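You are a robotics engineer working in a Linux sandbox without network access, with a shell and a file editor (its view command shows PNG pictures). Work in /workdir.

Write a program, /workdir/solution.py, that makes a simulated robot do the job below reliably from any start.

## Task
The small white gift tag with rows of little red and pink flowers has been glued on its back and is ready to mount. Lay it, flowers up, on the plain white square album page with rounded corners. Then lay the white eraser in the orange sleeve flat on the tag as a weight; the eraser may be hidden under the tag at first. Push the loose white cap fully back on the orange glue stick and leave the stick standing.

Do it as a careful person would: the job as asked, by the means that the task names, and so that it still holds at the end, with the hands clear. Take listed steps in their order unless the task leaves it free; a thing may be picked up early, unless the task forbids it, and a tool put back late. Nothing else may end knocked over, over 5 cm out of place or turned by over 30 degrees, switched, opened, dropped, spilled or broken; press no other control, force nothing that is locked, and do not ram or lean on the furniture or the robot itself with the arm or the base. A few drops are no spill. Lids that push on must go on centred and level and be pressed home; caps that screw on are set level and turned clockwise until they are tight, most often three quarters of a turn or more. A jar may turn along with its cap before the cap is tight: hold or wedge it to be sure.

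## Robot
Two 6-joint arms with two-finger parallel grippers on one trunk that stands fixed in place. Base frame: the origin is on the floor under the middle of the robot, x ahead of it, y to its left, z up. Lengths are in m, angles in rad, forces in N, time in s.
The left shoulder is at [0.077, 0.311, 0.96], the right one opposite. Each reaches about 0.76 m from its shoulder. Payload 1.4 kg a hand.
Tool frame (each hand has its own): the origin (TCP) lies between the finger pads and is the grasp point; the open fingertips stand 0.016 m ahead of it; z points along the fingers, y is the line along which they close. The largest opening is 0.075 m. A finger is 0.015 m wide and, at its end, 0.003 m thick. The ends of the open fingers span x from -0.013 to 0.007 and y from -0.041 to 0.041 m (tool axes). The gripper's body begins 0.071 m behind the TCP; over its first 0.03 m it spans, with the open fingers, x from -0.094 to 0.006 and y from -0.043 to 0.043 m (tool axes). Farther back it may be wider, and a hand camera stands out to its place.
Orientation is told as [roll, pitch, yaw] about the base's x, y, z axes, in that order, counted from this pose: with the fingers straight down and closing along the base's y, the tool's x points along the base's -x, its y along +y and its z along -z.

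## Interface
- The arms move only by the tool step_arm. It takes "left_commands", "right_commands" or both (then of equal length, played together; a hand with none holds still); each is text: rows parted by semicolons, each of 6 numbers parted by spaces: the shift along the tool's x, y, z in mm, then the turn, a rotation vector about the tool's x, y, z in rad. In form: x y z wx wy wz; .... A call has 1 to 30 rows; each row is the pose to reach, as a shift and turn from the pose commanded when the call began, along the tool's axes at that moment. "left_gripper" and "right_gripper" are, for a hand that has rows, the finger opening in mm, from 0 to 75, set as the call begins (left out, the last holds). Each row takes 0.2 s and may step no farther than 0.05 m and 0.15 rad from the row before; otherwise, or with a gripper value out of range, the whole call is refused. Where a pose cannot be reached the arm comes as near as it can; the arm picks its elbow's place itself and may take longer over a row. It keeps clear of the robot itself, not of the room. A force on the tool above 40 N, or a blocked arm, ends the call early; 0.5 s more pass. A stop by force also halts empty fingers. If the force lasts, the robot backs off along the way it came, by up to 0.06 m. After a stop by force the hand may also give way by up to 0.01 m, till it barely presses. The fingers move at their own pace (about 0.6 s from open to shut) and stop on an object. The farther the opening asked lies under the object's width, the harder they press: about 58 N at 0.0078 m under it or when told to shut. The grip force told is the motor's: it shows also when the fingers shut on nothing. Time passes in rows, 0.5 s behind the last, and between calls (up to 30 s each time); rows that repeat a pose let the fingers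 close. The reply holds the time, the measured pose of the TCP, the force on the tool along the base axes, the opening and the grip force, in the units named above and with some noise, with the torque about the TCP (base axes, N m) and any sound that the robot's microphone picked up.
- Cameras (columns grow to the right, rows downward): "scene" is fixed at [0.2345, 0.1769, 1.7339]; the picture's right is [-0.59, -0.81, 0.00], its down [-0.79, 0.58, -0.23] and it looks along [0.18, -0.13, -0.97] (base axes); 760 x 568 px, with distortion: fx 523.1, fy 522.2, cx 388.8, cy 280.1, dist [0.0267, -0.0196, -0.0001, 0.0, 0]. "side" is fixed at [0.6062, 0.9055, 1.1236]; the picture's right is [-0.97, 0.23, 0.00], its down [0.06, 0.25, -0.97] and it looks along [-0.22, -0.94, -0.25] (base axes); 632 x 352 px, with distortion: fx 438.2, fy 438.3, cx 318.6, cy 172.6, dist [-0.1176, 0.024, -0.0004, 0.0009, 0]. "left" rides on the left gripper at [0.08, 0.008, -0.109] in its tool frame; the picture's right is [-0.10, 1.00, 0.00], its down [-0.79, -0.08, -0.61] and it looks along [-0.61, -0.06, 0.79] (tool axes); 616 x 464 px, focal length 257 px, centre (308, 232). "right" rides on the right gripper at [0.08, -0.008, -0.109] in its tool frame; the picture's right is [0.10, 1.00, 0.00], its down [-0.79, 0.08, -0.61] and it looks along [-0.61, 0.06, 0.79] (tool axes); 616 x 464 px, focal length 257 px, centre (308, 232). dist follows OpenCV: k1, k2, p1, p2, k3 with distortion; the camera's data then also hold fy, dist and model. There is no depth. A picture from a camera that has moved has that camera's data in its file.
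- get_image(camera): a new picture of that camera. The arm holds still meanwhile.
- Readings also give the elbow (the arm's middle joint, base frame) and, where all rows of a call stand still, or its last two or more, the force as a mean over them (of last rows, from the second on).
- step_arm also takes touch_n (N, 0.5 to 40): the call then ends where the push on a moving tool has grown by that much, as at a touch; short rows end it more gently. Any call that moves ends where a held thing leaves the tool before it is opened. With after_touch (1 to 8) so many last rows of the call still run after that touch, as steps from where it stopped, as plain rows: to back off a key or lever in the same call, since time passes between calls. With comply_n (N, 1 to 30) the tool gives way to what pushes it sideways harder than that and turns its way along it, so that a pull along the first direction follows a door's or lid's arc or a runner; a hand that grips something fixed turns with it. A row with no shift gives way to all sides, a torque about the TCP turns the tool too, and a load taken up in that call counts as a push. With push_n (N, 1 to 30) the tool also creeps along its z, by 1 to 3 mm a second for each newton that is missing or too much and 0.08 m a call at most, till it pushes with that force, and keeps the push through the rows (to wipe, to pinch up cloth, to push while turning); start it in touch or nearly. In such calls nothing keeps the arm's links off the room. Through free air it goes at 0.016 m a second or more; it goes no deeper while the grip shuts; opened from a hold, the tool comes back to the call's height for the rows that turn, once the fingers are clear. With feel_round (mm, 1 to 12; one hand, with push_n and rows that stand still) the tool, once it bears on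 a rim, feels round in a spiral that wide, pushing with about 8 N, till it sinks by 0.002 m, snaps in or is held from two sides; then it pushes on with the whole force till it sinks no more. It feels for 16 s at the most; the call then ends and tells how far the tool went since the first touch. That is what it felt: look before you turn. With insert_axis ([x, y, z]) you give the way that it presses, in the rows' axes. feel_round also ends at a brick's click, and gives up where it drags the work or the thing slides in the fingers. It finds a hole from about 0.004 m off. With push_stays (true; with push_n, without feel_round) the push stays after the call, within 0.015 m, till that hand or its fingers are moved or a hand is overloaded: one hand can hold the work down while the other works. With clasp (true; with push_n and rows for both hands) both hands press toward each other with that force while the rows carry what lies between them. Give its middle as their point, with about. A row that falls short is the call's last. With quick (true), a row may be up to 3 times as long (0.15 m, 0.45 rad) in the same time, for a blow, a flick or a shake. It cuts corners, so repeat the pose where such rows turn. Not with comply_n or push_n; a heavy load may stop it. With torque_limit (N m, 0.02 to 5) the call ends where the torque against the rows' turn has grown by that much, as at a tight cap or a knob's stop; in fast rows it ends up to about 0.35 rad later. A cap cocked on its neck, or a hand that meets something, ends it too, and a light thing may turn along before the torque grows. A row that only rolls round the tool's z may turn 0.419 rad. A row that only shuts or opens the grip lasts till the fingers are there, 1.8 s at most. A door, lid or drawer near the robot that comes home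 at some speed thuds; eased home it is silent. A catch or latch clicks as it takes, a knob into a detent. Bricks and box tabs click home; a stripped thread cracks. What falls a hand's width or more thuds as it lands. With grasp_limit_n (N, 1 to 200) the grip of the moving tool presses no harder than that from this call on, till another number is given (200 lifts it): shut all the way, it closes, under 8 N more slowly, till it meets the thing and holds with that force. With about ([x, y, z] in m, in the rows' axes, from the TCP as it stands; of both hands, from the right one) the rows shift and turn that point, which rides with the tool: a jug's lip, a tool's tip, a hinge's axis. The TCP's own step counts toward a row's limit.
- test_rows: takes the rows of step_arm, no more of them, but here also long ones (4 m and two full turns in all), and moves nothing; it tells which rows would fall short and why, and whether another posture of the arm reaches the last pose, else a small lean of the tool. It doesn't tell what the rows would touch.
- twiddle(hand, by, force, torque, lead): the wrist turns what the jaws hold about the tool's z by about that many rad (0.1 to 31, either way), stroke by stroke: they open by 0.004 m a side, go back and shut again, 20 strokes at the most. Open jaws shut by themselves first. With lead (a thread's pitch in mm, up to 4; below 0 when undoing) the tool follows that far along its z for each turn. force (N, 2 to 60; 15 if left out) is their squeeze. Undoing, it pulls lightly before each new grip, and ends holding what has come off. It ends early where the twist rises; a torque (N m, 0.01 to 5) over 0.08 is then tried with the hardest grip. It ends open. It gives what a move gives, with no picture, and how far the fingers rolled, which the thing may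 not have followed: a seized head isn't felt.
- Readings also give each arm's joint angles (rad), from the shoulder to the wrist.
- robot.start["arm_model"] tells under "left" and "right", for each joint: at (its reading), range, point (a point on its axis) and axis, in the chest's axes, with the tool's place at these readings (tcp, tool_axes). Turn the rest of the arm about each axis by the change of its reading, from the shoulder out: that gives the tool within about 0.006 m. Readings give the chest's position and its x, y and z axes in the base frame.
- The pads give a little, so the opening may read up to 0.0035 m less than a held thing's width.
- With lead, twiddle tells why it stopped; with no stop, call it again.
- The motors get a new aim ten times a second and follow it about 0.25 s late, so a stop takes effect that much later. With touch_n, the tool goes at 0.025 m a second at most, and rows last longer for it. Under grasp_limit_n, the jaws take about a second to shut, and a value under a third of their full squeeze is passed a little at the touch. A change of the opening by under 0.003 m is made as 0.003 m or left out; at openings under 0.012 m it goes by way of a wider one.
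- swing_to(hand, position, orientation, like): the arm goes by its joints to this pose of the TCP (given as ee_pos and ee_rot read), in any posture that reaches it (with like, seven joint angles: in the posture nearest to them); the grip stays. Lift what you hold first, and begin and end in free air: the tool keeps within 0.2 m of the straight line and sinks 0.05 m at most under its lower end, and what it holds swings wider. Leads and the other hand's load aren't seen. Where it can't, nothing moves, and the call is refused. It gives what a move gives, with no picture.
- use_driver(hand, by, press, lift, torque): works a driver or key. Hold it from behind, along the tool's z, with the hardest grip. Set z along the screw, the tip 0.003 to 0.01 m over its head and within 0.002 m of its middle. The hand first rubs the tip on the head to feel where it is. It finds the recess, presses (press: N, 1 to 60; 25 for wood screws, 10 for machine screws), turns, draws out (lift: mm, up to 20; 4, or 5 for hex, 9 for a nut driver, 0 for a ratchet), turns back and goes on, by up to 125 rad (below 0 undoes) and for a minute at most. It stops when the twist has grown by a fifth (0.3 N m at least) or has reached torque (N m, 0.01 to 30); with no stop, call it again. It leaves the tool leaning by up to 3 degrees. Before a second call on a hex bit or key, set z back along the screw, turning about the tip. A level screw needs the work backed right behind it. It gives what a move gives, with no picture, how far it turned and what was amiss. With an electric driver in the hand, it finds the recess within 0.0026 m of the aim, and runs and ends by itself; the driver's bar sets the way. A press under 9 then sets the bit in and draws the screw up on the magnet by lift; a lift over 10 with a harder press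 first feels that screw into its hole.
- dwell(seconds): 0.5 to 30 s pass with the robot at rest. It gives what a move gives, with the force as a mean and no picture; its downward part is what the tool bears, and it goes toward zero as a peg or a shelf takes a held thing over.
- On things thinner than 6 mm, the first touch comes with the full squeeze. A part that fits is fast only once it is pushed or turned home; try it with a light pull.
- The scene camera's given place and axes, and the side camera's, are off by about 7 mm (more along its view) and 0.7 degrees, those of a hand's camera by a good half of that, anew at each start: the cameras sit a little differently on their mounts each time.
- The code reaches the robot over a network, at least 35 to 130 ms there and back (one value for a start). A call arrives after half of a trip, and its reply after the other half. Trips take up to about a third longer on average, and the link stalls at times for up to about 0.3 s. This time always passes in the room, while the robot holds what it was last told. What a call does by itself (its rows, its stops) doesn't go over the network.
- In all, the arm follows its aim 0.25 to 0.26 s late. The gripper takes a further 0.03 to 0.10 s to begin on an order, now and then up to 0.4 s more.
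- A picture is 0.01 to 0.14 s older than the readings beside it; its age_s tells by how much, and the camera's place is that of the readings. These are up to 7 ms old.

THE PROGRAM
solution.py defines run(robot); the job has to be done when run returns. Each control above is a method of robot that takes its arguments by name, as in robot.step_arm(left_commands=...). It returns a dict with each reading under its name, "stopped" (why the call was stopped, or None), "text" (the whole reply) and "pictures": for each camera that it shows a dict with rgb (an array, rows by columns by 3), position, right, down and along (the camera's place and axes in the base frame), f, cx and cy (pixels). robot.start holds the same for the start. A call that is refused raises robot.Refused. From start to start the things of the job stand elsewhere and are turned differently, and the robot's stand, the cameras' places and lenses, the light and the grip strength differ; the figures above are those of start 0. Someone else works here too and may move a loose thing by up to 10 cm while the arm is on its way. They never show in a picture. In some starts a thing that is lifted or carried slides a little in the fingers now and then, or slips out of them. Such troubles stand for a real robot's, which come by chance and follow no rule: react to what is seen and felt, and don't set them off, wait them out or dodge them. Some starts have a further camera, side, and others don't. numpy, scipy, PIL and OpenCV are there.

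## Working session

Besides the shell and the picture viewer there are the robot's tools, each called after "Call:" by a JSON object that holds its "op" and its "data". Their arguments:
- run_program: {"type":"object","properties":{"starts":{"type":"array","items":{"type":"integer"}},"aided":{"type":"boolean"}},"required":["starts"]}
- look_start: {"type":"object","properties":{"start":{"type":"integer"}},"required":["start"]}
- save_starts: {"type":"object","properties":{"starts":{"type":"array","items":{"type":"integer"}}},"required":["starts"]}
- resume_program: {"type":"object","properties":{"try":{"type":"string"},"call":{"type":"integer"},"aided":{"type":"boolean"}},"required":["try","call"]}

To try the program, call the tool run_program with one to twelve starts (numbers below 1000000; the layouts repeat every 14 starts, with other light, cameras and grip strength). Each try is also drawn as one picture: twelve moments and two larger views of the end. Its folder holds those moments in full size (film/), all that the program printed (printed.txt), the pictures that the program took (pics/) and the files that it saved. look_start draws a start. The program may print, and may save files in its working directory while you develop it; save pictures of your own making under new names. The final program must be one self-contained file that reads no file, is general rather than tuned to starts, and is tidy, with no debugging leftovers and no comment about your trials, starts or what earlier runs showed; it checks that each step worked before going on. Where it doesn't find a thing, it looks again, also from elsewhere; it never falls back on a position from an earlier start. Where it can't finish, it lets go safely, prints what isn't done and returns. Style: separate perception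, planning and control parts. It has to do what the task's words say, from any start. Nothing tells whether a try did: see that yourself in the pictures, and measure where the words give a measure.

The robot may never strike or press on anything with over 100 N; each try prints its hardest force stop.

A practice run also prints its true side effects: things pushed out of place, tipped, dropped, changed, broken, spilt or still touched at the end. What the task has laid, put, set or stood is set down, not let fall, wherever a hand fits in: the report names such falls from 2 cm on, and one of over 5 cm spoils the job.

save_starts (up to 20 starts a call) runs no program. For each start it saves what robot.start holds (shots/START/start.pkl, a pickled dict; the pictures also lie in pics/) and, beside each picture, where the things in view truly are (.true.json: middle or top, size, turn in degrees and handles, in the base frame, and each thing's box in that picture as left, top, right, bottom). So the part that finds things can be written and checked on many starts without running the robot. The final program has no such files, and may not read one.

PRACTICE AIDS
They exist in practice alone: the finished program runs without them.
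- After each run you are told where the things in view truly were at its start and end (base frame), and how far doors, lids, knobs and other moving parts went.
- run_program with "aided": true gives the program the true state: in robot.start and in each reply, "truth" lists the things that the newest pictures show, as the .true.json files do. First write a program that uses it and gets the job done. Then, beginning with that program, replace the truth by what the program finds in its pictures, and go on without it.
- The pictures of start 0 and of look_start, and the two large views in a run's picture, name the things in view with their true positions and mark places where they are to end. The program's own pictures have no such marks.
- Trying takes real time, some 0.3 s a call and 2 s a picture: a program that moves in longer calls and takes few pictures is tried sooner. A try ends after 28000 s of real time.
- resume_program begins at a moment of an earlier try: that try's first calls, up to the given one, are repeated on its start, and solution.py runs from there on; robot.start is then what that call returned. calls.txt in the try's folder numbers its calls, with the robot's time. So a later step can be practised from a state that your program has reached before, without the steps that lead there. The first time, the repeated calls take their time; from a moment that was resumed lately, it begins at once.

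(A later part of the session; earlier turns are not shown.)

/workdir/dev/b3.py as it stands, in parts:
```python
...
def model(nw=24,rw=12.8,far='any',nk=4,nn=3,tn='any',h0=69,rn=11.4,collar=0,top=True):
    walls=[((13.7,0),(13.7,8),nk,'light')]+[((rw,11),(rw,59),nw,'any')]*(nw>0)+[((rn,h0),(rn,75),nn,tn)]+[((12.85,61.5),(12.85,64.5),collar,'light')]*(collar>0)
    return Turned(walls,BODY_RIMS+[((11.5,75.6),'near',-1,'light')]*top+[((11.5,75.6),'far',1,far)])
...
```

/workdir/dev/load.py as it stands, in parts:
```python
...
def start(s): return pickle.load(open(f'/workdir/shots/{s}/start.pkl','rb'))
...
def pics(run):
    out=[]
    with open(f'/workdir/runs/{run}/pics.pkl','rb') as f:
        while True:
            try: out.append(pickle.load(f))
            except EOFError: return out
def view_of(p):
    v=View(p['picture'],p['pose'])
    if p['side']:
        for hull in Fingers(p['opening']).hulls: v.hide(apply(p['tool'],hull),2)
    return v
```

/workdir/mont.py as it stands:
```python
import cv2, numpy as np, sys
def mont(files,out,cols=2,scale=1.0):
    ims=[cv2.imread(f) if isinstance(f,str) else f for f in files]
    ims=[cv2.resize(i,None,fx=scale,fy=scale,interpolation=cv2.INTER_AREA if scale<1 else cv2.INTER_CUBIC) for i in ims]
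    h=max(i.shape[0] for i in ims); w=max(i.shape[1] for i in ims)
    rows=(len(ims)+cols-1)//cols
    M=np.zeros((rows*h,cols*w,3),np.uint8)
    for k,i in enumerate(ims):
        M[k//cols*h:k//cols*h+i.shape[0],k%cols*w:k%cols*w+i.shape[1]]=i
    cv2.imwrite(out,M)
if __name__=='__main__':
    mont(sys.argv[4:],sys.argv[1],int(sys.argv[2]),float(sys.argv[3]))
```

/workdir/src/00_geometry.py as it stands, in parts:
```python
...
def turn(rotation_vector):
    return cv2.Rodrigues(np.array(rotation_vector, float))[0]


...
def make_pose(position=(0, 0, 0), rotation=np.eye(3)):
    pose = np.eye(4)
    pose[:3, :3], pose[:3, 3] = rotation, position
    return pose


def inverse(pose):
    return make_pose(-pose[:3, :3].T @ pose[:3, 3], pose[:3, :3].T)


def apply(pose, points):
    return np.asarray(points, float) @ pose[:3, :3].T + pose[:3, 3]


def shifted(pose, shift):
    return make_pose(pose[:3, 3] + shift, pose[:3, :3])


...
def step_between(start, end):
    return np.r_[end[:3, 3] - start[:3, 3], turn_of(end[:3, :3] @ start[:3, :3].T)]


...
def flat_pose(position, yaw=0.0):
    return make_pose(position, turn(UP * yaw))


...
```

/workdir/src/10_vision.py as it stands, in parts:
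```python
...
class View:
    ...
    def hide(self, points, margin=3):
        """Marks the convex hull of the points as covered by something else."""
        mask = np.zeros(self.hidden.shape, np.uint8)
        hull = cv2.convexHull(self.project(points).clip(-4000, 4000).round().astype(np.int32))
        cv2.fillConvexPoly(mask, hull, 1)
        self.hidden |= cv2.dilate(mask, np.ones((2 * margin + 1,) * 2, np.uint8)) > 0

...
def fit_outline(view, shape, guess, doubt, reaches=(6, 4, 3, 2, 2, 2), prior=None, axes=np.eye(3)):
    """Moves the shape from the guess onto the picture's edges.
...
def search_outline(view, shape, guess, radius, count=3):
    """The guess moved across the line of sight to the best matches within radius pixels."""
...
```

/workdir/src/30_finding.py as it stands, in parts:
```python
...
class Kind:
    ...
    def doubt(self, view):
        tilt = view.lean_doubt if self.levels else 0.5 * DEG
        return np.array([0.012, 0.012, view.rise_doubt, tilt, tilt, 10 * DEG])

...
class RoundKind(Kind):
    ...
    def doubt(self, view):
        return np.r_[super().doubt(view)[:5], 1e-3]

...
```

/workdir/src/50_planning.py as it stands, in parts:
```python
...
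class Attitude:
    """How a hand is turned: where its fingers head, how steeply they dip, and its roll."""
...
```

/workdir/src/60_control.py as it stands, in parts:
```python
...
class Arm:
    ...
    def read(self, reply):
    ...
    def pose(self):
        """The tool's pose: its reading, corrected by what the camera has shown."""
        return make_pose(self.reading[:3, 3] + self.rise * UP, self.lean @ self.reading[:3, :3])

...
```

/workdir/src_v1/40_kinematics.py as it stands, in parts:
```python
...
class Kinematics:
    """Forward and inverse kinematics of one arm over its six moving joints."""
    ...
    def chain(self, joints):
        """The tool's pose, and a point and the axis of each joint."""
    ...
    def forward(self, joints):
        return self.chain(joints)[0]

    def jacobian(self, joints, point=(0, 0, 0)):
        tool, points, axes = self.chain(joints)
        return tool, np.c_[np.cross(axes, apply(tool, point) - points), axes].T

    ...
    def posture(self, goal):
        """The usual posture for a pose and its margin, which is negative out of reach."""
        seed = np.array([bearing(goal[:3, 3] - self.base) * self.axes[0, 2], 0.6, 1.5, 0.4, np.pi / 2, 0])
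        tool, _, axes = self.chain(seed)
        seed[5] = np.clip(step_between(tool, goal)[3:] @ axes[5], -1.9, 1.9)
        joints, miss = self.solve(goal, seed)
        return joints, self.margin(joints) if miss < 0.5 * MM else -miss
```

```bash
cd /workdir; grep -n "move the cap" runs/031_start7/dev.txt; sed 's/array//g' runs/031_start7/dev.txt | awk '/move the cap/{f=1} f' | cut -c1-170 | head -130
```

```text
122:  plan move the cap score 1.00 [(17, 66)]
  plan move the cap score 1.00 [(17, 66)]
    r t 71.9 p [ 440.2 -185.2  819.5] lag [-1.5 -1.3 -5.1] lead [  2.  10.   7. -10.   6.  -8.] F [ 0.4 -0.2  1.7] w 46.1 g 0.1  
    PIC 20 right
    fits cap [(0.89, 1.0, 1), (0.89, 1.0, 1), (0.89, 1.0, 1)]
    level rise -13.6 lean [0.16 7.02 0.  ]
  track cap [-0.34 -1.52  0.    0.32 -0.14  0.  ]
    r t 74.1 p [ 438.3 -188.1  786.2] lag [-1.8 -1.6 -4.1] lead [-2.  9.  5. -5. -0. -6.] F [-1.2 -0.1  2.7] w 46.1 g 0.1  
    r t 74.9 p [ 440.4 -187.2  788.3] lag [2.9 0.8 5.6] lead [ -0. -13.  -4.   2.  -1.  -3.] F [ 4.7  1.4 -3.6] w 46.1 g 0.1  
    PIC 21 right
    fits cap [(0.82, 1.0, 1), (0.82, 1.0, 1), (0.82, 1.0, 1)]
    level rise -15.0 lean [0.16 7.02 0.  ]
  track cap [ 0.61 -2.19  0.   -0.25  0.14  0.01]
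    r t 77.7 p [ 440.5 -187.   787.4] lag [2.8 0.6 5.1] lead [ -1. -12.  -2.  -0.  -1.  -3.] F [ 0.5 -0.2  0.3] w 24.1 g 27.5  
    PIC 22 right
    held 0.30 [0.61, 0.61, 0.27] [ 0.48 -0.04 -0.41 -0.11 -0.65  0.08]
    r t 83.5 p [ 517.5 -346.4  892.7] lag [ 0.9 -1.4 -2.2] lead [-4. 11. -8.  4. -2.  7.] F [-4.8  0.8 -1.1] w 24.1 g 27.9  
    PIC 23 right
    held 0.62 [0.76, 0.76, 0.38] [ 0.12 -0.1  -1.15 -0.09 -2.1   0.13]
    fits glue stick [(0.74, 1.0, 1), (0.47, 1.0, 1), (0.46, 1.0, 1)]
    level rise -12.1 lean [0.57 6.83 0.03]
  track glue stick [-0.52 -2.68  0.    0.    0.02  0.  ]
    r t 85.8 p [ 499.8 -348.3  872.5] lag [ 0.6 -2.2  4.5] lead [ -5. -12.   6. -10.  -1.  -4.] F [ 6.9 -1.7 -1.5] w 24.1 g 27.1  
    PIC 24 right
    held 0.47 [0.53, 0.37, 0.27] [ 0.25  0.16  0.31  0.54  1.89 -0.34]
    fits glue stick [(0.63, 0.59, 1), (0.43, 0.59, 1), (0.17, 0.88, 1)]
    level rise -23.7 lean [1.51 6.17 0.08]
  track glue stick [-3.02  1.85  0.   -0.    0.   -0.  ]
RES   over neck [-2.3   1.1   1.54] (([-11.,   0.,  49.]),)
    r t 86.8 p [ 498.3 -346.9  863.5] lag [-0.6  0.4  3. ] lead [  5. -10.   0.   6.   9.  -7.] F [ 7.1 -1.5 -1.7] w 24.1 g 27.4  
    r t 87.6 p [ 496.7 -346.4  860.8] lag [-0.2  0.  -2.6] lead [ 1.  8. -4.  5.  1. -6.] F [-1.8  0.4  0. ] w 24.1 g 27.2  
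    r t 88.5 p [ 496.8 -346.6  861.8] lag [ 3.2 -0.6  5.9] lead [ 0. -7. -8. -0.  2. -4.] F [-1.5  0.2 -1.4] w 24.1 g 27.1  
    PIC 25 right
    held 0.50 [0.52, 0.44, 0.17] [ 0.05  0.06  0.03  0.38  0.13 -0.17]
    fits glue stick [(0.65, 0.59, 1), (0.65, 0.59, 1), (0.44, 0.59, 1)]
    level rise -22.4 lean [1.41 5.35 0.09]
  track glue stick [ 2.29  0.21  0.    0.   -0.   -0.  ]
RES   over neck [ 2.98  0.36 -0.68] (([-14.,   1.,  51.]),)
    r t 90.9 p [ 509.6 -347.   860.4] lag [ 1.8 -0.3 -1.8] lead [  4.  12. -11.   5.  11.   1.] F [-3.5  0.1  0.5] w 24.1 g 26.7  
    r t 93.4 p [ 515.6 -347.9  855. ] lag [ 1.4 -0.3 -2.3] lead [ -0.  18. -22.  17.   1.   3.] F [-7.7 -0.4 -0.3] w 24.1 g 26.6  
    PIC 26 right
    neck [0.29, 0.47, 0.46, 0.73, 0.73, 0.73, 0.56, 0.54, 0.54]
RES   depth -1.9 tilt [-1.82 -0.97  0.  ]  ((0.857, 2), 0)
    r t 95.4 p [ 514.4 -347.1  849.8] lag [ -5.5   2.  -11.1] lead [ 3. 23.  0. 15.  1.  5.] F [-2.6  0.5  2.3] w 24.1 g 27.3  
    PIC 27 right
    neck [0.39, 0.35, 0.44, 0.45, 0.5, 0.68, 0.55, 0.56, 0.47]
RES   depth 3.9 tilt [-2.2 -1.1  0. ]  ((0.853, 3), 0)
    r t 97.5 p [ 516.3 -345.8  849.6] lag [-12.5   1.9 -20. ] lead [ 1. 31. 19. 15. -1.  4.] F [ 0.3 -0.2  5.8] w 24.1 g 27.5  
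    PIC 28 right
    neck [0.26, 0.33, 0.45, 0.46, 0.48, 0.71, 0.7, 0.56, 0.49]
RES   depth 3.5 tilt [-0.5  -0.07  0.  ]  ((0.853, 3), 2)
    r t 102.1 p [ 519.8 -345.5  850.2] lag [-14.    1.6 -18.8] lead [ 3. 21. 30. 10.  6.  1.] F [ 2.6 -0.2  6.1] w 24.1 g 26.8  
    PIC 29 right
    neck [0.26, 0.26, 0.26, 0.42, 0.71, 0.71, 0.71, 0.54, 0.5]
RES   depth 3.2 tilt [1.31 0.35 0.  ]  ((0.853, 2), 4)
    r t 106.8 p [ 519.4 -345.4  849.7] lag [-16.7   1.6 -21.8] lead [ 2. 28. 28. 21.  5. -1.] F [ 1.1 -0.6  6.4] w 24.1 g 26.9  
    PIC 30 right
    neck [0.24, 0.27, 0.44, 0.39, 0.73, 0.73, 0.73, 0.57, 0.47]
RES   depth 2.0 tilt [0.76 0.   0.  ]  ((0.853, 2), 2)
    r t 108.8 p [ 518.1 -345.4  848.3] lag [-22.9   2.4 -28.7] lead [ 1. 41. 30. 38.  2. -1.] F [-1.8 -0.1  7.3] w 24.1 g 27.0  
    PIC 31 right
    neck [0.24, 0.35, 0.44, 0.4, 0.75, 0.75, 0.58, 0.58, 0.48]
RES   depth 2.0 tilt [-0.57 -0.14  0.  ]  ((0.853, 2), 1)
    r t 113.5 p [ 521.  -346.1  849.4] lag [-18.1   2.2 -23.4] lead [ 4. 31. 26. 28.  8.  2.] F [ 3.9 -0.3  7.1] w 24.1 g 27.1  
    PIC 32 right
    neck [0.27, 0.25, 0.43, 0.46, 0.73, 0.73, 0.73, 0.55, 0.47]
RES   depth 0.9 tilt [ 1.25 -0.55  0.  ]  ((0.853, 2), 3)
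    r t 115.5 p [ 523.6 -346.2  851.6] lag [-4.9  0.5 -8. ] lead [ 3. 13.  5.  9.  7.  1.] F [ 1.7 -0.2  3.4] w 24.1 g 27.5  
    r t 116.9 p [ 523.1 -346.3  860.6] lag [ 2.4 -0.1  9. ] lead [  0. -15.  -8.   5.   0.   0.] F [ 0.2  0.  -1.7] w 24.1 g 27.0  
    PIC 33 right
    neck [0.7, 0.7, 0.7, 0.45, 0.34, 0.28, 0.28, 0.43, 0.42]
RES   depth -10.2 tilt [-0.65 -0.83  0.  ]  ((0.861, 2), 0)
RES TROUBLE the cap does not go over the neck tag[446,26,761]-148/0 page[446,27,760]34/0 eraser[442,25,767]-147/0 stick[515,-344,803]-141/0 cap[519,-343,861]-116/2
    r t 118.8 p [ 522.3 -347.2  878.1] lag [ 2.4  0.8 10.6] lead [  2. -15. -15.  13.   1.   1.] F [-0.1  0.1 -2.2] w 24.1 g 27.0  
    r t 120.0 p [ 523.7 -346.3  897.1] lag [-0.1  0.5 -2. ] lead [ 2.  6. -3.  3.  3. -4.] F [-4.5 -0.2 -1. ] w 24.1 g 26.6  
    PIC 34 right
    held 0.64 [0.79, 0.79, 0.23] [ 0.13 -0.02 -1.01 -0.21 -1.63  0.16]
    fits glue stick [(0.73, 1.0, 1), (0.51, 1.0, 1), (0.31, 1.0, 1)]
    level rise -11.6 lean [0.67 6.73 0.04]
  track glue stick [-4.57 -1.5   0.    0.   -0.   -0.  ]
    r t 123.0 p [ 502.2 -345.9  873.3] lag [-1.  -0.4  3.8] lead [ -2. -15.   9.  -5.  -4.  -3.] F [ 3.7  0.  -0.9] w 24.1 g 26.5  
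    PIC 35 right
    held 0.37 [0.46, 0.36, 0.22] [-0.39  0.27 -0.02  0.65 -2.01 -0.16]
    fits glue stick [(0.69, 0.63, 1), (0.44, 0.64, 1), (0.3, 0.93, 1)]
    level rise -22.9 lean [1.57 4.99 0.1 ]
  track glue stick [-0.48 -1.14  0.   -0.    0.    0.  ]
RES   over neck [-1.88 -1.61  0.21] (([-8.,  3., 50.]),)
    r t 124.0 p [ 500.6 -345.8  861.6] lag [ 0.8 -1.  -1.9] lead [  2.  10. -12.  13.   8.  -7.] F [-5.2  0.7  0.5] w 24.1 g 26.7  
    PIC 36 right
    held 0.46 [0.52, 0.46, 0.15] [ 0.08  0.09  0.04  0.42  0.54 -0.21]
    fits glue stick [(0.69, 0.6, 1), (0.69, 0.6, 1), (0.34, 0.92, 1)]
    level rise -22.3 lean [1.68 6.7  0.08]
  track glue stick [-4.41  1.72  0.    0.   -0.    0.  ]
RES   over neck [-3.4   0.09  0.63] (([-10.,   1.,  51.]),)
    r t 125.1 p [ 495.8 -344.4  861. ] lag [ 0.4 -0.5  4.9] lead [  3. -14.   4.  -3.  10.  -1.] F [ 5.9 -1.6 -2.4] w 24.1 g 27.1  
    r t 126.0 p [ 495.5 -345.   861.6] lag [ 3.5 -1.   7.4] lead [  1. -11.  -6.  -4.   5.  -2.] F [ 3.8 -1.1 -1.8] w 24.1 g 26.7  
    r t 126.8 p [ 495.9 -345.4  861.4] lag [ 1.6 -0.2  2.1] lead [ 2. -1. -2. -5.  4. -5.] F [-0.6  0.1  0.2] w 24.1 g 26.6  
    PIC 37 right
    held 0.49 [0.54, 0.46, 0.12] [ 0.06  0.2   0.23  0.52  0.66 -0.27]
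    fits glue stick [(0.67, 0.59, 1), (0.67, 0.59, 1), (0.47, 0.58, 1)]
    level rise -23.0 lean [1.64 6.39 0.09]
  track glue stick [ 0.67  0.65  0.    0.    0.   -0.  ]
RES   over neck [1.18 0.93 1.78] (([-14.,   1.,  49.]),)
    r t 127.8 p [ 495.1 -344.9  860.5] lag [3.4 0.7 3.6] lead [  5.   1. -13.   5.   8.   3.] F [-2.3  0.  -0.7] w 24.1 g 26.9  
    r t 128.7 p [ 495.2 -344.7  860.3] lag [3.3 0.4 1.8] lead [  3.   5. -13.   4.   4.  -0.] F [-1.9 -0.2 -0.8] w 24.1 g 26.7  
    r t 129.7 p [ 496.4 -344.5  865.7] lag [2.9 0.2 6.7] lead [  2. -10.  -8.   2.   2.  -1.] F [ 0.9 -0.9 -2.5] w 24.1 g 26.7  
RES   rests
    r t 130.5 p [ 497.9 -344.7  865.5] lag [-2.6  0.1 -7.5] lead [ 2. 14.  4.  0.  7.  2.] F [-0.3  0.1  1.7] w 24.1 g 27.1  
    PIC 38 right
    held 0.43 [0.52, 0.36, 0.08] [ 0.03  0.2   0.01  0.27  0.3  -0.13]
    fits glue stick [(0.71, 0.65, 1), (0.71, 0.65, 1), (0.28, 1.0, 1)]
    level rise -23.4 lean [1.68 7.03 0.08]
  track glue stick [-2.19  0.31  0.   -0.   -0.   -0.  ]
RES   over neck [-2.77  0.13 -2.52] (([-12.,   2.,  54.]),)
    r t 131.7 p [ 494.4 -345.6  861.8] lag [0.2 1.4 4. ] lead [  5. -13.   8. -10.   6.   1.] F [ 6.2  0.4 -1.6] w 24.1 g 27.3  
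    r t 132.5 p [ 494.2 -344.2  861.1] lag [0.1 0.5 2.7] lead [ 1. -9.  5. -7. -1. -1.] F [ 3.3 -0.6 -0.2] w 24.1 g 26.9  
    r t 133.3 p [ 493.8 -344.8  861.3] lag [3.2 0.3 6.9] lead [ -1. -11.  -1. -11.  -6.   0.] F [-0.7 -0.1 -2.8] w 24.1 g 27.5  
    PIC 39 right
    held 0.45 [0.5, 0.52, 0.14] [ 4.6  -0.36  2.4   0.21  0.85 -0.13]
    fits glue stick [(0.64, 0.59, 1), (0.64, 0.59, 1), (0.47, 0.54, 1)]
    level rise -24.1 lean [1.55 7.03 0.07]
  track glue stick [ 0.8  -0.83  0.    0.    0.    0.  ]
RES   over neck [2.23 0.02 2.02] (([-17.,   2.,  49.]),)
    r t 134.4 p [ 494.4 -345.7  860.8] lag [ 3.9 -0.1  3.4] lead [ -2.   2. -11.  -3.  -7.  -0.] F [-3.  -0.1 -0.7] w 24.1 g 26.6  
    r t 135.2 p [ 494.8 -344.8  861. ] lag [3.  0.8 5. ] lead [ -2.  -5.  -9.   3. -10.   4.] F [ 0.3 -0.2 -1. ] w 24.1 g 26.7  
    r t 136.0 p [ 495.6 -345.5  862.4] lag [ 2.6 -0.1  5.2] lead [ -4.  -7.  -5.  -3. -11.   1.] F [ 0.3  0.2 -1.8] w 24.1 g 26.5  
    r t 137.8 p [ 505.6 -346.4  860. ] lag [ 1.6 -0.1 -1.3] lead [-3.  9. -7.  1. -8. -1.] F [-3.8  1.2  0.5] w 24.1 g 26.7  
    r t 140.4 p [ 511.5 -345.4  855.5] lag [ 1.4 -1.1 -2.7] lead [ -3.  15. -15.   9.  -2.   0.] F [-8.7  0.5 -1.3] w 24.1 g 27.1  
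    PIC 40 right
    neck [0.22, 0.41, 0.49, 0.68, 0.68, 0.68, 0.53, 0.47, 0.47]
RES   depth -1.0 tilt [-0.87 -0.94  0.  ]  ((0.858, 1), 0)
```

```bash
cd /workdir; ls runs | tr '\n' ' '; cat > dev/x3.py <<'E'
from load import *
import re
for run in sorted(glob.glob('runs/03[01]_start*')+glob.glob('runs/029_start*')):
    L=open(run+'/dev.txt').read().splitlines()
    i=[k for k,l in enumerate(L) if 'move the cap' in l]
    if not i: continue
    out=[]; dep=[]
    for k in range(i[0],len(L)):
        if 'track glue stick' in L[k]:
            m=re.findall(r'-?\d+\.?\d*',L[k-1]); out.append('%s(%s,%s)'%(m[0],m[1],m[2]))
        if 'RES   depth' in L[k]:
            dep.append(re.findall(r'\(\((0\.\d+)',L[k])[:1])
            if len(dep)==2: break
    print(run[5:],L[i[0]].split('score')[1],' '.join(out),dep)
E
python3 dev/x3.py
```

```text
002_start0 003_start2 004_start2 005_start1 005_start2 005_start3 005_start4 007_start2 008_start2 008_start5 009_start2 010_start2 011_start3 011_start5 012_start3 013_start0 014_start1 015_start1 015_start10 015_start13 015_start3 015_start7 016_start0 017_start0 018_start1 018_start10 018_start3 019_start1 019_start3 020_start1 020_start3 021_start0 022_start1 022_start3 023_start3 024_start3 025_start1 025_start3 026_start0 026_start6 027_start0 027_start6 028_start0 028_start6 029_start1 029_start2 029_start3 029_start4 029_start5 029_start6 030_start1 030_start2 030_start3 030_start4 030_start5 031_start10 031_start11 031_start12 031_start13 031_start4 031_start7 031_start8 031_start9 032_start2 032_start4 032_start8 032_start9 033_start4 034_start4 029_start1  1.00 [(21, 66), (8, 66)] 0.53(1.0,1) 0.41(1.0,4.4) 0.35(1.0,-0.93) 0.41(1.0,1.76) 0.49(0.9562043795620438,-3.63) 0.47(0.927007299270073,0.62) 0.35(1.0,-0.16) 0.40(1.0,2.29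) 0.48(0.9562043795620438,-3.48) 0.47(0.9197080291970803,0.07) []
029_start2  0.93 [(22, 62), (15, 62)] 0.74(1.0,1) 0.61(0.88,1) 0.64(0.75,1) 0.66(0.77,1) 0.66(0.77,1) 0.61(0.77,1) [['0.853'], ['0.853']]
029_start3  1.00 [(22, 66), (20, 66)] 0.54(1.0,1) 0.7(0.76,1) 0.55(0.75,1) 0.52(1.0,1) []
029_start5  1.00 [(15, 66), (11, 66)] 0.7(1.0,1) 0.59(0.89,1) 0.72(0.98,1) 0.62(0.89,1) 0.7(1.0,1) 0.62(0.92,1) 0.67(1.0,1) 0.59(0.89,1) 0.7(1.0,1) 0.61(0.89,1) []
029_start6  0.87 [(23, 58), (17, 58)] 0.82(1.0,1) 0.73(0.75,1) [['0.853'], ['0.847']]
030_start1  1.00 [(21, 66), (8, 66)] 0.76(1.0,1) 0.64(0.87,1) 0.66(0.61,1) 0.67(0.61,1) [['0.852'], ['0.845']]
030_start2  0.93 [(22, 62), (15, 62)] 0.79(1.0,1) 0.48(0.8230088495575221,-1.33) 0.54(0.66,1) 0.52(0.59,1) 0.56(0.59,1) 0.56(0.59,1) 0.53(0.59,1) [['0.85'], ['0.846']]
030_start3  1.00 [(22, 66), (20, 66)] 0.78(1.0,1) 0.62(0.87,1) 0.64(0.59,1) 0.69(0.59,1) 0.67(0.59,1) [['0.853'], ['0.853']]
030_start4  1.00 [(15, 66), (-4, 66)] 0.74(1.0,1) 0.73(0.7,1) 0.7(0.59,1) 0.71(0.6,1) [['0.853'], ['0.853']]
030_start5  1.00 [(15, 66), (11, 66)] 0.75(1.0,1) 0.53(0.87,1) 0.63(0.59,1) 0.57(0.59,1) [['0.852'], ['0.843']]
031_start10  1.00 [(15, 66)] 1.8(0.16,-0.39) 1.6(-0.95,-0.29) 1.0(-1.03,0.17) 1.5(-0.85,-0.4) [['0.849'], ['0.845']]
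031_start11  0.88 [(16, 62)] -2.1(0.76,1.78) -6.1(2.63,2.04) -7.0(2.52,3.25) -6.4(2.59,2.67) [['0.853'], ['0.847']]
031_start12  1.00 [(13, 66)] -4.9(-3.31,6.57) -12.5(-3.67,6.08) -13.5(-2.54,4.18) [['0.853'], ['0.853']]
031_start13  0.93 [(16, 62)] -5.5(-1.55,2.77) -5.2(-1.72,2.79) -9.5(-0.6,1.18) -7.7(-0.58,0.69) [['0.853'], ['0.847']]
031_start4  1.00 [(15, 66)] -1.7(0.05,1.76) -5.2(0.18,1.43) -5.1(0.16,1.46) [['0.853'], ['0.848']]
031_start7  1.00 [(17, 66)] -12.1(0.57,6.83) -23.7(1.51,6.17) -22.4(1.41,5.35) [['0.857'], ['0.853']]
031_start8  0.25 [(63, 66)]  []
031_start9  1.00 [(25, 66)] -1.9(-1.85,1.39) -6.8(-2.6,1.07) -7.0(-2.46,1.1) [['0.853'], ['0.849']]
```

```bash
cd /workdir; cat > dev/x4.py <<'E'
# collect true tool poses
from load import *
import re
rows=[]
for run in sorted(glob.glob('runs/03[012]_start*')):
    name=run[5:]; s=int(name.split('start')[1]); P=pics(name); st=start(s)
    K={side:Kinematics(st,side) for side in('left','right')}
    for k,p in enumerate(P):
        if not p['side'] or 'truth' not in p: continue
        v=view_of(p); v.lean_doubt=2*DEG; v.rise_doubt=6*MM
        for tn,kind,off in(('album page',PAGE_KIND,0),('floral tag',TAG_KIND,np.pi/2),('glue stick',STICK_KIND,0)):
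            t=p['truth'].get(tn)
            if not t or t['tilt']>0 : continue
            if tn=='floral tag' and t['centre'][2]!=0.772: continue
            if (tn=='glue stick')!=(p['side']=='right'): continue
            if tn=='glue stick':
                c=p['truth'].get('glue stick cap')
                if c and .838<c['centre'][2]<.86 and c['tilt']<10: continue
                if c and c['centre'][2]>.8: v.hide(apply(p['tool'],MM*np.array(list(product((-16,32),(-14,14),(-12,32))))),1) if 0 else None
            g=flat_pose([*t['centre'][:2],kind.height],t['yaw']*DEG+off)
            if np.linalg.norm(g[:3,3]-v.pose[:3,3])>.33: continue
            fits=[fit_outline(v,kind.shape,x,kind.doubt(v),prior=x) for x in [g]+search_outline(v,kind.shape,g,50,2)]
            f=max(fits,key=lambda f:f.quality)
            if f.quality<(0.55 if tn=='glue stick' else .85) or f.visible<.55: continue
            rows.append(dict(run=name,k=k,side=p['side'],name=tn,truth=g,rel=inverse(p['tool'])@f.pose,joints=p['joints'],q=f.quality,s=s))
    print(name,len(rows),flush=True)
pickle.dump(rows,open('dev/rows.pkl','wb'))
E
time python3 dev/x4.py | tail -3; python3 - <<'E'
import sys; sys.path.insert(0,'/workdir/dev')
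from load import *
K=Kinematics(start(0),'right')
t,p,a=K.chain(K.rest); print(t); print(p); print(a); print(np.linalg.norm(p-t[:3,3],axis=1))
E
```

```text
032_start4 234
032_start8 245
032_start9 254
[[-1.   -0.    0.    0.3 ]
 [-0.    1.    0.01 -0.14]
 [-0.    0.01 -1.    0.99]
 [ 0.    0.    0.    1.  ]]
[[ 0.06 -0.3   0.92]
 [ 0.08 -0.29  0.96]
 [ 0.13 -0.26  1.22]
 [ 0.35 -0.14  1.23]
 [ 0.38 -0.12  1.16]
 [ 0.35 -0.14  1.12]]
[[ 0.    0.    1.  ]
 [-0.49  0.87  0.  ]
 [-0.49  0.87  0.  ]
 [-0.49  0.87  0.  ]
 [-0.87 -0.49 -0.  ]
 [ 0.    0.01 -1.  ]]
[0.3  0.27 0.31 0.24 0.18 0.14]
real	0m23.221s
user	0m22.032s
sys	0m0.995s
```

```bash
cd /workdir; cat > dev/x5.py <<'E'
from load import *
from scipy.optimize import least_squares
rows=pickle.load(open('dev/rows.pkl','rb'))
from collections import defaultdict
G=defaultdict(list)
for r in rows: G[r['run'],r['side']].append(r)
def resid(K,rs,dq,extra=None):
    out=[]
    for r in rs:
        seen=K.forward(r['joints']+dq)@r['rel']
        e=step_between(r['truth'],seen)
        if r['name']=='glue stick': e[3:]=np.cross(UP,seen[:3,2])
        out.append(e*np.r_[[1e3]*3,[57.3]*3])
    return np.array(out)
for (run,side),rs in G.items():
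    if len(rs)<5: continue
    K=Kinematics(start(rs[0]['s']),side)
    W=np.array([1,1,1,2,2,1.5])
    f=least_squares(lambda x:np.r_[(resid(K,rs,x*DEG)*W).ravel(),x/[1,1,1,3,3,3]],np.zeros(6),loss='soft_l1',f_scale=2)
    print(run,side[0],len(rs),'dq',f.x.round(1),'rms before',np.sqrt((resid(K,rs,0)**2).mean(0)).round(1),'after',np.sqrt((resid(K,rs,f.x*DEG)**2).mean(0)).round(1))
E
python3 dev/x5.py
```

```text
030_start1 l 8 dq [-2.5  1.4 -1.1  2.4 -4.3 -1.9] rms before [ 8.5  8.7 14.7  1.4  3.8  1.9] after [3.3 2.  2.  0.7 0.4 0.6]
030_start1 r 7 dq [ 0.2 -1.2  1.3 -1.  -0.3 -2.6] rms before [3.1 2.1 4.  0.9 1.4 0. ] after [0.4 0.9 0.9 0.2 0.5 0. ]
030_start2 l 9 dq [-0.3 -1.   1.4 -1.4 -0.8  0.5] rms before [2.  1.4 5.1 1.2 1.1 0.4] after [1.3 0.9 1.5 0.2 0.5 0.3]
030_start3 l 11 dq [ 0.1  1.1 -1.4  1.6  1.4  0.2] rms before [2.2 5.4 6.8 1.7 1.4 1.3] after [0.9 2.3 1.4 0.5 0.4 0.6]
030_start4 l 9 dq [ 0.4 -1.   1.8 -1.9  0.5  0.2] rms before [3.2 2.3 6.1 0.9 1.7 0.3] after [1.7 2.  2.1 0.5 0.6 0.3]
030_start4 r 5 dq [ 0.3  0.8 -0.9  1.7  0.4  0.2] rms before [5.8 2.3 3.4 0.7 1.6 0. ] after [0.5 1.5 0.9 0.4 0.5 0. ]
030_start5 l 8 dq [-0.7  0.3  0.   0.2 -1.  -0.3] rms before [1.4 2.9 3.7 0.4 1.6 0.7] after [0.8 1.2 1.7 0.4 1.2 0.5]
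031_start10 l 8 dq [-0.6  0.4  0.1  0.2 -0.1  3. ] rms before [1.1 4.6 5.1 1.9 0.8 2.8] after [1.  0.9 1.8 0.3 0.4 0.5]
031_start10 r 6 dq [-0.3 -0.8  0.8 -0.3 -1.3 -2.5] rms before [1.3 2.7 1.8 0.4 0.4 0. ] after [0.5 0.9 0.8 0.1 0.2 0. ]
031_start11 l 15 dq [ 1.2 -1.3  2.  -2.4  2.5  2.8] rms before [6.8 3.  6.2 1.1 2.7 2.6] after [1.  1.3 1.3 0.1 0.4 0.4]
031_start12 l 8 dq [-0.4  0.5 -0.5  0.7 -0.5  1.1] rms before [1.7 3.  4.6 0.8 1.3 1. ] after [1.  1.5 0.9 0.2 0.2 0.6]
031_start13 l 11 dq [ 0.7 -0.8  1.2 -1.3  2.1  3. ] rms before [5.7 2.5 4.5 1.2 2.  2.5] after [1.3 1.5 1.2 0.1 0.3 0.3]
031_start4 l 18 dq [ 0.6 -1.3  2.5 -2.8  0.5  0.4] rms before [ 8.   7.6 10.4  1.3  2.2  0.2] after [6.7 4.8 8.5 0.9 1.2 0.2]
031_start7 l 10 dq [-0.4  0.5 -0.4  0.7 -0.7 -2. ] rms before [3.8 2.6 2.5 1.2 0.8 1.7] after [0.6 0.9 0.9 0.4 0.6 0.4]
031_start7 r 15 dq [ 0.6  5.1 -5.3  6.9  1.1  2.4] rms before [20.8  7.8 20.6  1.1  6.8  0. ] after [1.8 4.4 4.  0.2 0.6 0. ]
031_start8 l 13 dq [-1.3 -1.7  2.7 -2.2 -3.2  1.8] rms before [2.3 5.2 7.5 3.9 0.7 1.4] after [2.4 1.1 1.6 0.2 0.3 0.3]
031_start8 r 18 dq [ 0.  -2.6  2.9 -3.  -0.3  1.6] rms before [3.6 4.9 5.1 1.1 2.6 0. ] after [0.5 1.6 2.3 0.2 0.6 0. ]
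031_start9 l 11 dq [-0.3 -0.9  1.4 -1.5 -1.2  0.1] rms before [1.8 3.1 5.2 1.1 1.  0.8] after [1.7 1.9 1.5 0.4 0.5 0.5]
032_start2 l 10 dq [-0.3 -0.8  1.6 -2.  -0.8  0.4] rms before [2.7 1.7 5.4 1.2 1.3 0.4] after [0.9 0.9 1.6 0.3 0.6 0.4]
032_start4 l 9 dq [ 0.6 -0.9  2.2 -2.8  0.8  0.5] rms before [4.4 2.2 6.1 1.  1.7 0.3] after [2.  2.1 2.3 0.4 0.3 0.4]
032_start8 l 11 dq [-1.1 -1.5  3.2 -3.1 -3.   1.9] rms before [2.7 5.9 8.8 3.9 1.  0.7] after [2.9 1.1 3.  0.6 0.8 0.5]
032_start9 l 9 dq [-0.3 -0.4  1.3 -2.  -1.1 -0.5] rms before [2.  2.3 3.8 0.9 1.8 1.1] after [2.  1.9 2.9 0.3 1.4 0.5]
```

```bash
cd /workdir; cat >> dev/x5.py <<'E'
print()
F=[]
for (run,side),rs in G.items():
    if len(rs)<8 or run in('031_start4',): continue
    K=Kinematics(start(rs[0]['s']),side)
    W=np.array([1,1,1,2,2,1.5])
    f=least_squares(lambda x:np.r_[(resid(K,rs,x*DEG)*W).ravel(),x/[3,3,3,3,3,3]],np.zeros(6),loss='soft_l1',f_scale=2)
    F.append((K,f.x*DEG,side))
for reach in(.3,.4,.5,.6):
  for z in(.78,.9,1.0):
    line=[]
    for dip in(90,66,45,31):
        E=[]
        for K,dq,side in F:
            g=Attitude(0,dip*DEG).at(K.base+[reach,0,0],0,(z-TABLE)/MM); q,m=K.posture(g)
            E.append((K.forward(q+dq)-K.forward(q))[:3,3]/MM)
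        line.append(np.std(E,0).round(1))
    print(reach,z,*line)
E
python3 dev/x5.py | tail -13
```

```text
0.3 0.78 [2.2 1.9 1.7] [2.1 2.  3.2] [2.6 2.  6.2] [ 3.   2.  10.5]
0.3 0.9 [1.9 1.9 1.8] [1.7 1.9 1.6] [1.7 2.  2. ] [2.3 2.  2.7]
0.3 1.0 [2.2 1.9 2. ] [1.9 1.9 1.7] [1.4 1.9 1.8] [1.2 1.9 2.1]
0.4 0.78 [3.5 2.3 3.1] [2.3 2.3 5. ] [2.2 2.3 7.6] [ 2.8  2.3 10.3]
0.4 0.9 [3.2 2.3 2.5] [1.9 2.3 3.3] [1.9 2.3 4.6] [3.1 2.3 5.8]
0.4 1.0 [5.  2.9 5.3] [2.2 2.3 3. ] [1.5 2.3 3.7] [2.3 2.3 4.2]
0.5 0.78 [8.8 3.1 4.7] [3.5 3.2 6.6] [2.  3.3 8.9] [ 2.2  3.3 10.9]
0.5 0.9 [8.  3.5 6.6] [3.2 3.3 5.7] [1.6 3.3 7. ] [2.6 3.3 8.2]
0.5 1.0 [6.8 3.5 7.8] [4.3 3.3 6.2] [1.5 3.3 6.3] [2.2 3.3 6.9]
0.6 0.78 [9.4 3.2 5.1] [9.  4.3 8.3] [ 3.2  4.4 10.2] [ 1.9  4.4 11.8]
0.6 0.9 [8.3 3.4 6.2] [7.9 4.  8.3] [2.5 4.5 9.2] [ 1.5  4.5 10.3]
0.6 1.0 [7.4 3.5 7.3] [6.9 3.7 8.2] [3.2 4.5 9.4] [1.3 4.5 9.5]
```

```bash
cd /workdir; cat > dev/x6.py <<'E'
from load import *
rows=pickle.load(open('dev/rows.pkl','rb'))
from collections import defaultdict
G=defaultdict(list)
for r in rows: G[r['run'],r['side']].append(r)
def err(seen,r):
    e=step_between(r['truth'],seen); e[3:]=-np.cross(seen[:3,2],UP); return e
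def model_a(K,rs):
    lean,rise=np.eye(3),0
    for r in rs:
        T=K.forward(r['joints']); P=lambda:make_pose(T[:3,3]+rise*UP,lean@T[:3,:3])
        seen=P()@r['rel']; e=err(seen,r)
        lean=turn(np.cross(seen[:3,2],UP))@lean; rise+=r['truth'][2,3]-(P()@r['rel'])[2,3]
        yield e,err(P()@r['rel'],r)
def model_b(K,rs,q=(.1,.15,.15,.4,.4,.4),R=(.5*MM,.2*DEG,.2*DEG),home=3*MM,sig=(2,3,3,3,3,3)):
    dq=np.zeros(6); C=np.diag(np.square(np.array(sig)*DEG))
    def upd(H,miss,R):
        nonlocal dq,C
        g=C@H.T@np.linalg.inv(H@C@H.T+np.diag(np.square(R))); dq=dq+g@miss; C=C-g@H@C
    upd(K.jacobian(K.rest)[1][:3],np.zeros(3),[home]*3)
    for r in rs:
        C=C+np.diag(np.square(np.array(q)*DEG))
        seen=K.forward(r['joints']+dq)@r['rel']; e=err(seen,r)
        upd(K.jacobian(r['joints']+dq,r['rel'][:3,3])[1][2:5],-e[2:5],R)
        yield e,err(K.forward(r['joints']+dq)@r['rel'],r)
def ev(name,model,**o):
    E=[];A=[];D=[];first=[]
    for (run,side),rs in G.items():
        if len(rs)<4: continue
        K=Kinematics(start(rs[0]['s']),side); out=list(model(K,rs,**o))
        for i,(e,a) in enumerate(out):
            A.append(a)
            if i: E.append(e); D.append(e-out[i-1][1])
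    sc=np.r_[[1e3]*3,[57.3]*3]; f=lambda X:np.percentile(np.abs(np.array(X)*sc)[:,:5],[68,95],axis=0).round(1).tolist()
    print(name,'\n  pred',f(E),'\n  change',f(D),'\n  after',f(A))
ev('a',model_a); ev('b',model_b)
ev('b q small',model_b,q=(.05,.08,.08,.2,.2,.2)); ev('b q wrist',model_b,q=(.05,.1,.1,.5,.5,.5)); ev('b q big',model_b,q=(.1,.3,.3,.4,.4,.4)); ev('b home',model_b,home=1.5*MM)
ev('b R',model_b,R=(.2*MM,.4*DEG,.4*DEG),home=2*MM)
E
python3 dev/x6.py
```

```text
a 
  pred [[3.8, 3.7, 1.8, 0.5, 0.4], [7.8, 9.4, 6.1, 2.2, 1.9]] 
  change [[1.7, 2.6, 1.8, 0.5, 0.4], [7.9, 7.2, 6.1, 2.2, 1.9]] 
  after [[3.4, 3.3, 0.0, 0.0, 0.0], [7.8, 8.1, 0.0, 0.0, 0.0]]
b 
  pred [[7.1, 3.2, 1.4, 0.3, 0.4], [15.7, 7.3, 4.4, 1.0, 1.3]] 
  change [[1.8, 2.0, 1.4, 0.3, 0.3], [5.8, 4.9, 4.5, 1.2, 1.3]] 
  after [[6.9, 2.8, 0.2, 0.0, 0.1], [15.4, 6.1, 0.6, 0.2, 0.4]]
b q small 
  pred [[7.5, 3.2, 1.4, 0.3, 0.4], [15.8, 7.1, 4.2, 1.0, 1.3]] 
  change [[1.8, 2.1, 1.4, 0.3, 0.3], [6.6, 5.1, 4.4, 1.1, 1.4]] 
  after [[7.2, 3.0, 0.3, 0.1, 0.2], [16.1, 6.6, 0.8, 0.3, 0.5]]
b q wrist 
  pred [[7.4, 3.2, 1.4, 0.3, 0.4], [16.3, 7.4, 4.3, 1.0, 1.2]] 
  change [[1.7, 2.0, 1.4, 0.3, 0.3], [5.8, 4.9, 4.4, 1.2, 1.3]] 
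  after [[7.1, 2.8, 0.2, 0.0, 0.1], [17.2, 6.0, 0.8, 0.2, 0.4]]
b q big 
  pred [[7.1, 3.3, 1.5, 0.3, 0.4], [15.0, 7.1, 4.6, 1.0, 1.3]] 
  change [[1.7, 2.1, 1.4, 0.3, 0.3], [5.8, 4.8, 4.7, 1.2, 1.3]] 
  after [[6.9, 2.9, 0.1, 0.0, 0.1], [14.4, 6.2, 0.5, 0.2, 0.3]]
b home 
  pred [[6.9, 3.6, 1.6, 0.3, 0.4], [13.1, 7.7, 4.5, 1.1, 1.2]] 
  change [[1.8, 2.1, 1.6, 0.3, 0.3], [5.7, 5.0, 4.7, 1.2, 1.3]] 
  after [[6.8, 2.9, 0.2, 0.0, 0.1], [13.0, 6.8, 0.6, 0.2, 0.4]]
b R 
  pred [[6.9, 3.4, 1.5, 0.3, 0.4], [14.1, 6.7, 4.5, 1.0, 1.3]] 
  change [[1.9, 2.1, 1.5, 0.3, 0.3], [6.1, 4.9, 4.5, 1.1, 1.3]] 
  after [[6.5, 2.9, 0.0, 0.1, 0.3], [14.0, 5.9, 0.2, 0.3, 0.7]]
```

```bash
cd /workdir; cat >> dev/x6.py <<'E'
def model_c(K,rs,q=(.05,.1,.1,.3,.3,.3),qr=1.5*MM,R=(.1*MM,.15*DEG,.15*DEG),home=2*MM,sig=(2,3,3,3,3,3),r0=5*MM):
    dq=np.zeros(7); C=np.diag(np.square(np.r_[np.array(sig)*DEG,r0]))
    def upd(H,miss,R):
        nonlocal dq,C
        g=C@H.T@np.linalg.inv(H@C@H.T+np.diag(np.square(R))); dq=dq+g@miss; C=C-g@H@C
    upd(np.c_[K.jacobian(K.rest)[1][:3],[0,0,0]],np.zeros(3),[home]*3)
    P=lambda r: shifted(K.forward(r['joints']+dq[:6]),dq[6]*UP)
    for r in rs:
        C=C+np.diag(np.square(np.r_[np.array(q)*DEG,qr]))
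        seen=P(r)@r['rel']; e=err(seen,r)
        upd(np.c_[K.jacobian(r['joints']+dq[:6],r['rel'][:3,3])[1][2:5],[1,0,0]],-e[2:5],R)
        yield e,err(P(r)@r['rel'],r)
print()
ev('c',model_c); ev('c r0 10',model_c,r0=10*MM); ev('c qr 3',model_c,qr=3*MM,r0=10*MM); ev('c qr 3 home1',model_c,qr=3*MM,r0=10*MM,home=1*MM);ev('c qr 3 q small',model_c,qr=3*MM,r0=10*MM,q=(.05,.05,.05,.15,.15,.15))
for m,o in((model_a,{}),(model_c,dict(qr=3*MM,r0=10*MM))):
  for key in (('031_start7','right'),('031_start10','right'),('030_start4','right')):
    rs=G[key]; K=Kinematics(start(rs[0]['s']),key[1]); print(key)
    for r,(e,a) in list(zip(rs,m(K,rs,**o)))[:9]: print('  ',r['k'],'dip %.0f q %.2f'%(np.arcsin(-K.forward(r['joints'])[2,2])/DEG,r['q']),(e*np.r_[[1e3]*3,[57.3]*3])[:5].round(1))
E
python3 dev/x6.py | tail -n +29
```

```text
c 
  pred [[6.6, 3.4, 1.6, 0.3, 0.3], [11.9, 7.2, 4.5, 1.0, 1.2]] 
  change [[1.8, 2.2, 1.6, 0.3, 0.3], [5.7, 4.8, 4.5, 1.1, 1.3]] 
  after [[5.7, 2.8, 0.0, 0.0, 0.1], [11.6, 6.3, 0.2, 0.1, 0.2]]
c r0 10 
  pred [[6.6, 3.4, 1.6, 0.3, 0.3], [11.9, 7.2, 4.6, 1.0, 1.2]] 
  change [[1.8, 2.2, 1.6, 0.3, 0.3], [5.7, 4.8, 4.6, 1.1, 1.3]] 
  after [[5.7, 2.8, 0.0, 0.0, 0.1], [11.6, 6.3, 0.2, 0.1, 0.2]]
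c qr 3 
  pred [[5.9, 3.3, 1.9, 0.3, 0.3], [10.3, 7.1, 4.8, 1.0, 1.3]] 
  change [[1.8, 2.2, 1.9, 0.3, 0.3], [5.8, 5.4, 4.8, 1.1, 1.3]] 
  after [[5.4, 2.9, 0.0, 0.0, 0.0], [9.9, 5.7, 0.2, 0.1, 0.2]]
c qr 3 home1 
  pred [[5.8, 3.6, 2.1, 0.3, 0.3], [10.0, 7.3, 5.4, 1.0, 1.3]] 
  change [[1.8, 2.2, 2.1, 0.3, 0.3], [5.9, 5.6, 5.4, 1.1, 1.3]] 
  after [[5.3, 3.0, 0.0, 0.0, 0.1], [10.1, 6.3, 0.2, 0.1, 0.2]]
c qr 3 q small 
  pred [[5.7, 3.6, 2.0, 0.3, 0.3], [10.2, 7.0, 4.9, 0.9, 1.2]] 
  change [[1.8, 2.1, 2.0, 0.3, 0.3], [5.9, 5.8, 4.9, 1.1, 1.4]] 
  after [[5.3, 3.0, 0.0, 0.1, 0.1], [10.2, 6.5, 0.1, 0.3, 0.4]]
('031_start7', 'right')
   18 dip 65 q 0.76 [19.2 -4.1 16.3 -0.2 -7. ]
   19 dip 60 q 0.81 [ 7.3 16.2 -0.7  2.2  0.1]
   20 dip 60 q 0.74 [ 8.8 12.6 -0.5 -0.1 -0. ]
   23 dip 60 q 0.74 [  2.2 -12.3  -0.8  -2.5   0.1]
   34 dip 61 q 0.73 [ 2.8 -3.8 -0.6 -0.1  0.1]
   50 dip 59 q 0.77 [ 3.8 -2.5  2.4 -0.1 -0.3]
   53 dip 57 q 0.79 [ 3.6  1.2  0.4  0.5 -0.1]
   55 dip 60 q 0.77 [ 6.4  3.7 -0.4  0.4 -0.2]
   57 dip 59 q 0.78 [ -5.8 -11.8  -6.1  -2.4   0.7]
('031_start10', 'right')
   18 dip 65 q 0.80 [ 1.  -2.8 -2.7 -0.2  0.3]
   19 dip 67 q 0.79 [-0.  -3.5  1.7 -0.1 -0.4]
   20 dip 67 q 0.74 [-0.4 -2.4 -0.8  0.2  0.4]
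   22 dip 66 q 0.72 [-0.2 -1.3  1.2  0.1  0.2]
   23 dip 67 q 0.78 [ 2.3 -0.4 -1.6 -0.1 -0.1]
   24 dip 45 q 0.57 [3.3 3.5 0.1 1.1 0. ]
('030_start4', 'right')
   20 dip 66 q 0.80 [ 6.4 -1.6  3.2 -0.4 -1.9]
   21 dip 64 q 0.77 [ 2.3  2.8 -1.8  1.   0.2]
   22 dip 64 q 0.64 [ 2.4  2.5 -0.2  0.8  1.2]
   25 dip 65 q 0.74 [ 5.  -5.5 -2.2 -1.5 -1.3]
   26 dip 44 q 0.56 [ 1.3 -2.1  4.  -0.2 -0.1]
('031_start7', 'right')
   18 dip 65 q 0.76 [19.2 -4.1 16.3 -0.2 -7. ]
   19 dip 60 q 0.81 [ 7.5  9.9 13.2 -0.4 -0.4]
   20 dip 60 q 0.74 [ 5.9 13.5 -8.  -0.2 -0. ]
   23 dip 60 q 0.74 [-5.6 -3.3 -3.7  0.3  0.2]
   34 dip 61 q 0.73 [-4.3 -2.8 -0.8 -0.1  0.2]
   50 dip 59 q 0.77 [-0.4 -0.1  6.9 -0.  -0.3]
   53 dip 57 q 0.79 [-1.4  2.2  0.7  0.1 -0.1]
   55 dip 60 q 0.77 [ 1.7  6.1  4.2  0.1 -0.2]
   57 dip 59 q 0.78 [-11.9  -0.   -2.2   0.2   0.2]
('031_start10', 'right')
   18 dip 65 q 0.80 [ 1.  -2.8 -2.7 -0.2  0.3]
   19 dip 67 q 0.79 [-0.1 -3.6  1.4 -0.  -0.4]
   20 dip 67 q 0.74 [-1.2 -2.6 -0.5  0.1  0.3]
   22 dip 66 q 0.72 [ 0.1 -1.7  1.3  0.1  0.2]
   23 dip 67 q 0.78 [ 3.2 -1.5 -1.6 -0.2 -0.1]
   24 dip 45 q 0.57 [4.1 2.8 0.4 1.  0. ]
('030_start4', 'right')
   20 dip 66 q 0.80 [ 6.4 -1.6  3.2 -0.4 -1.9]
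   21 dip 64 q 0.77 [ 1.4  0.8 -0.5  0.3  0.2]
   22 dip 64 q 0.64 [ 1.4  1.4 -1.9  0.8  1.2]
   25 dip 65 q 0.74 [ 6.  -7.7 -1.  -1.  -0.7]
   26 dip 44 q 0.56 [ 3.2 -3.3  3.5 -0.3 -0.2]
```

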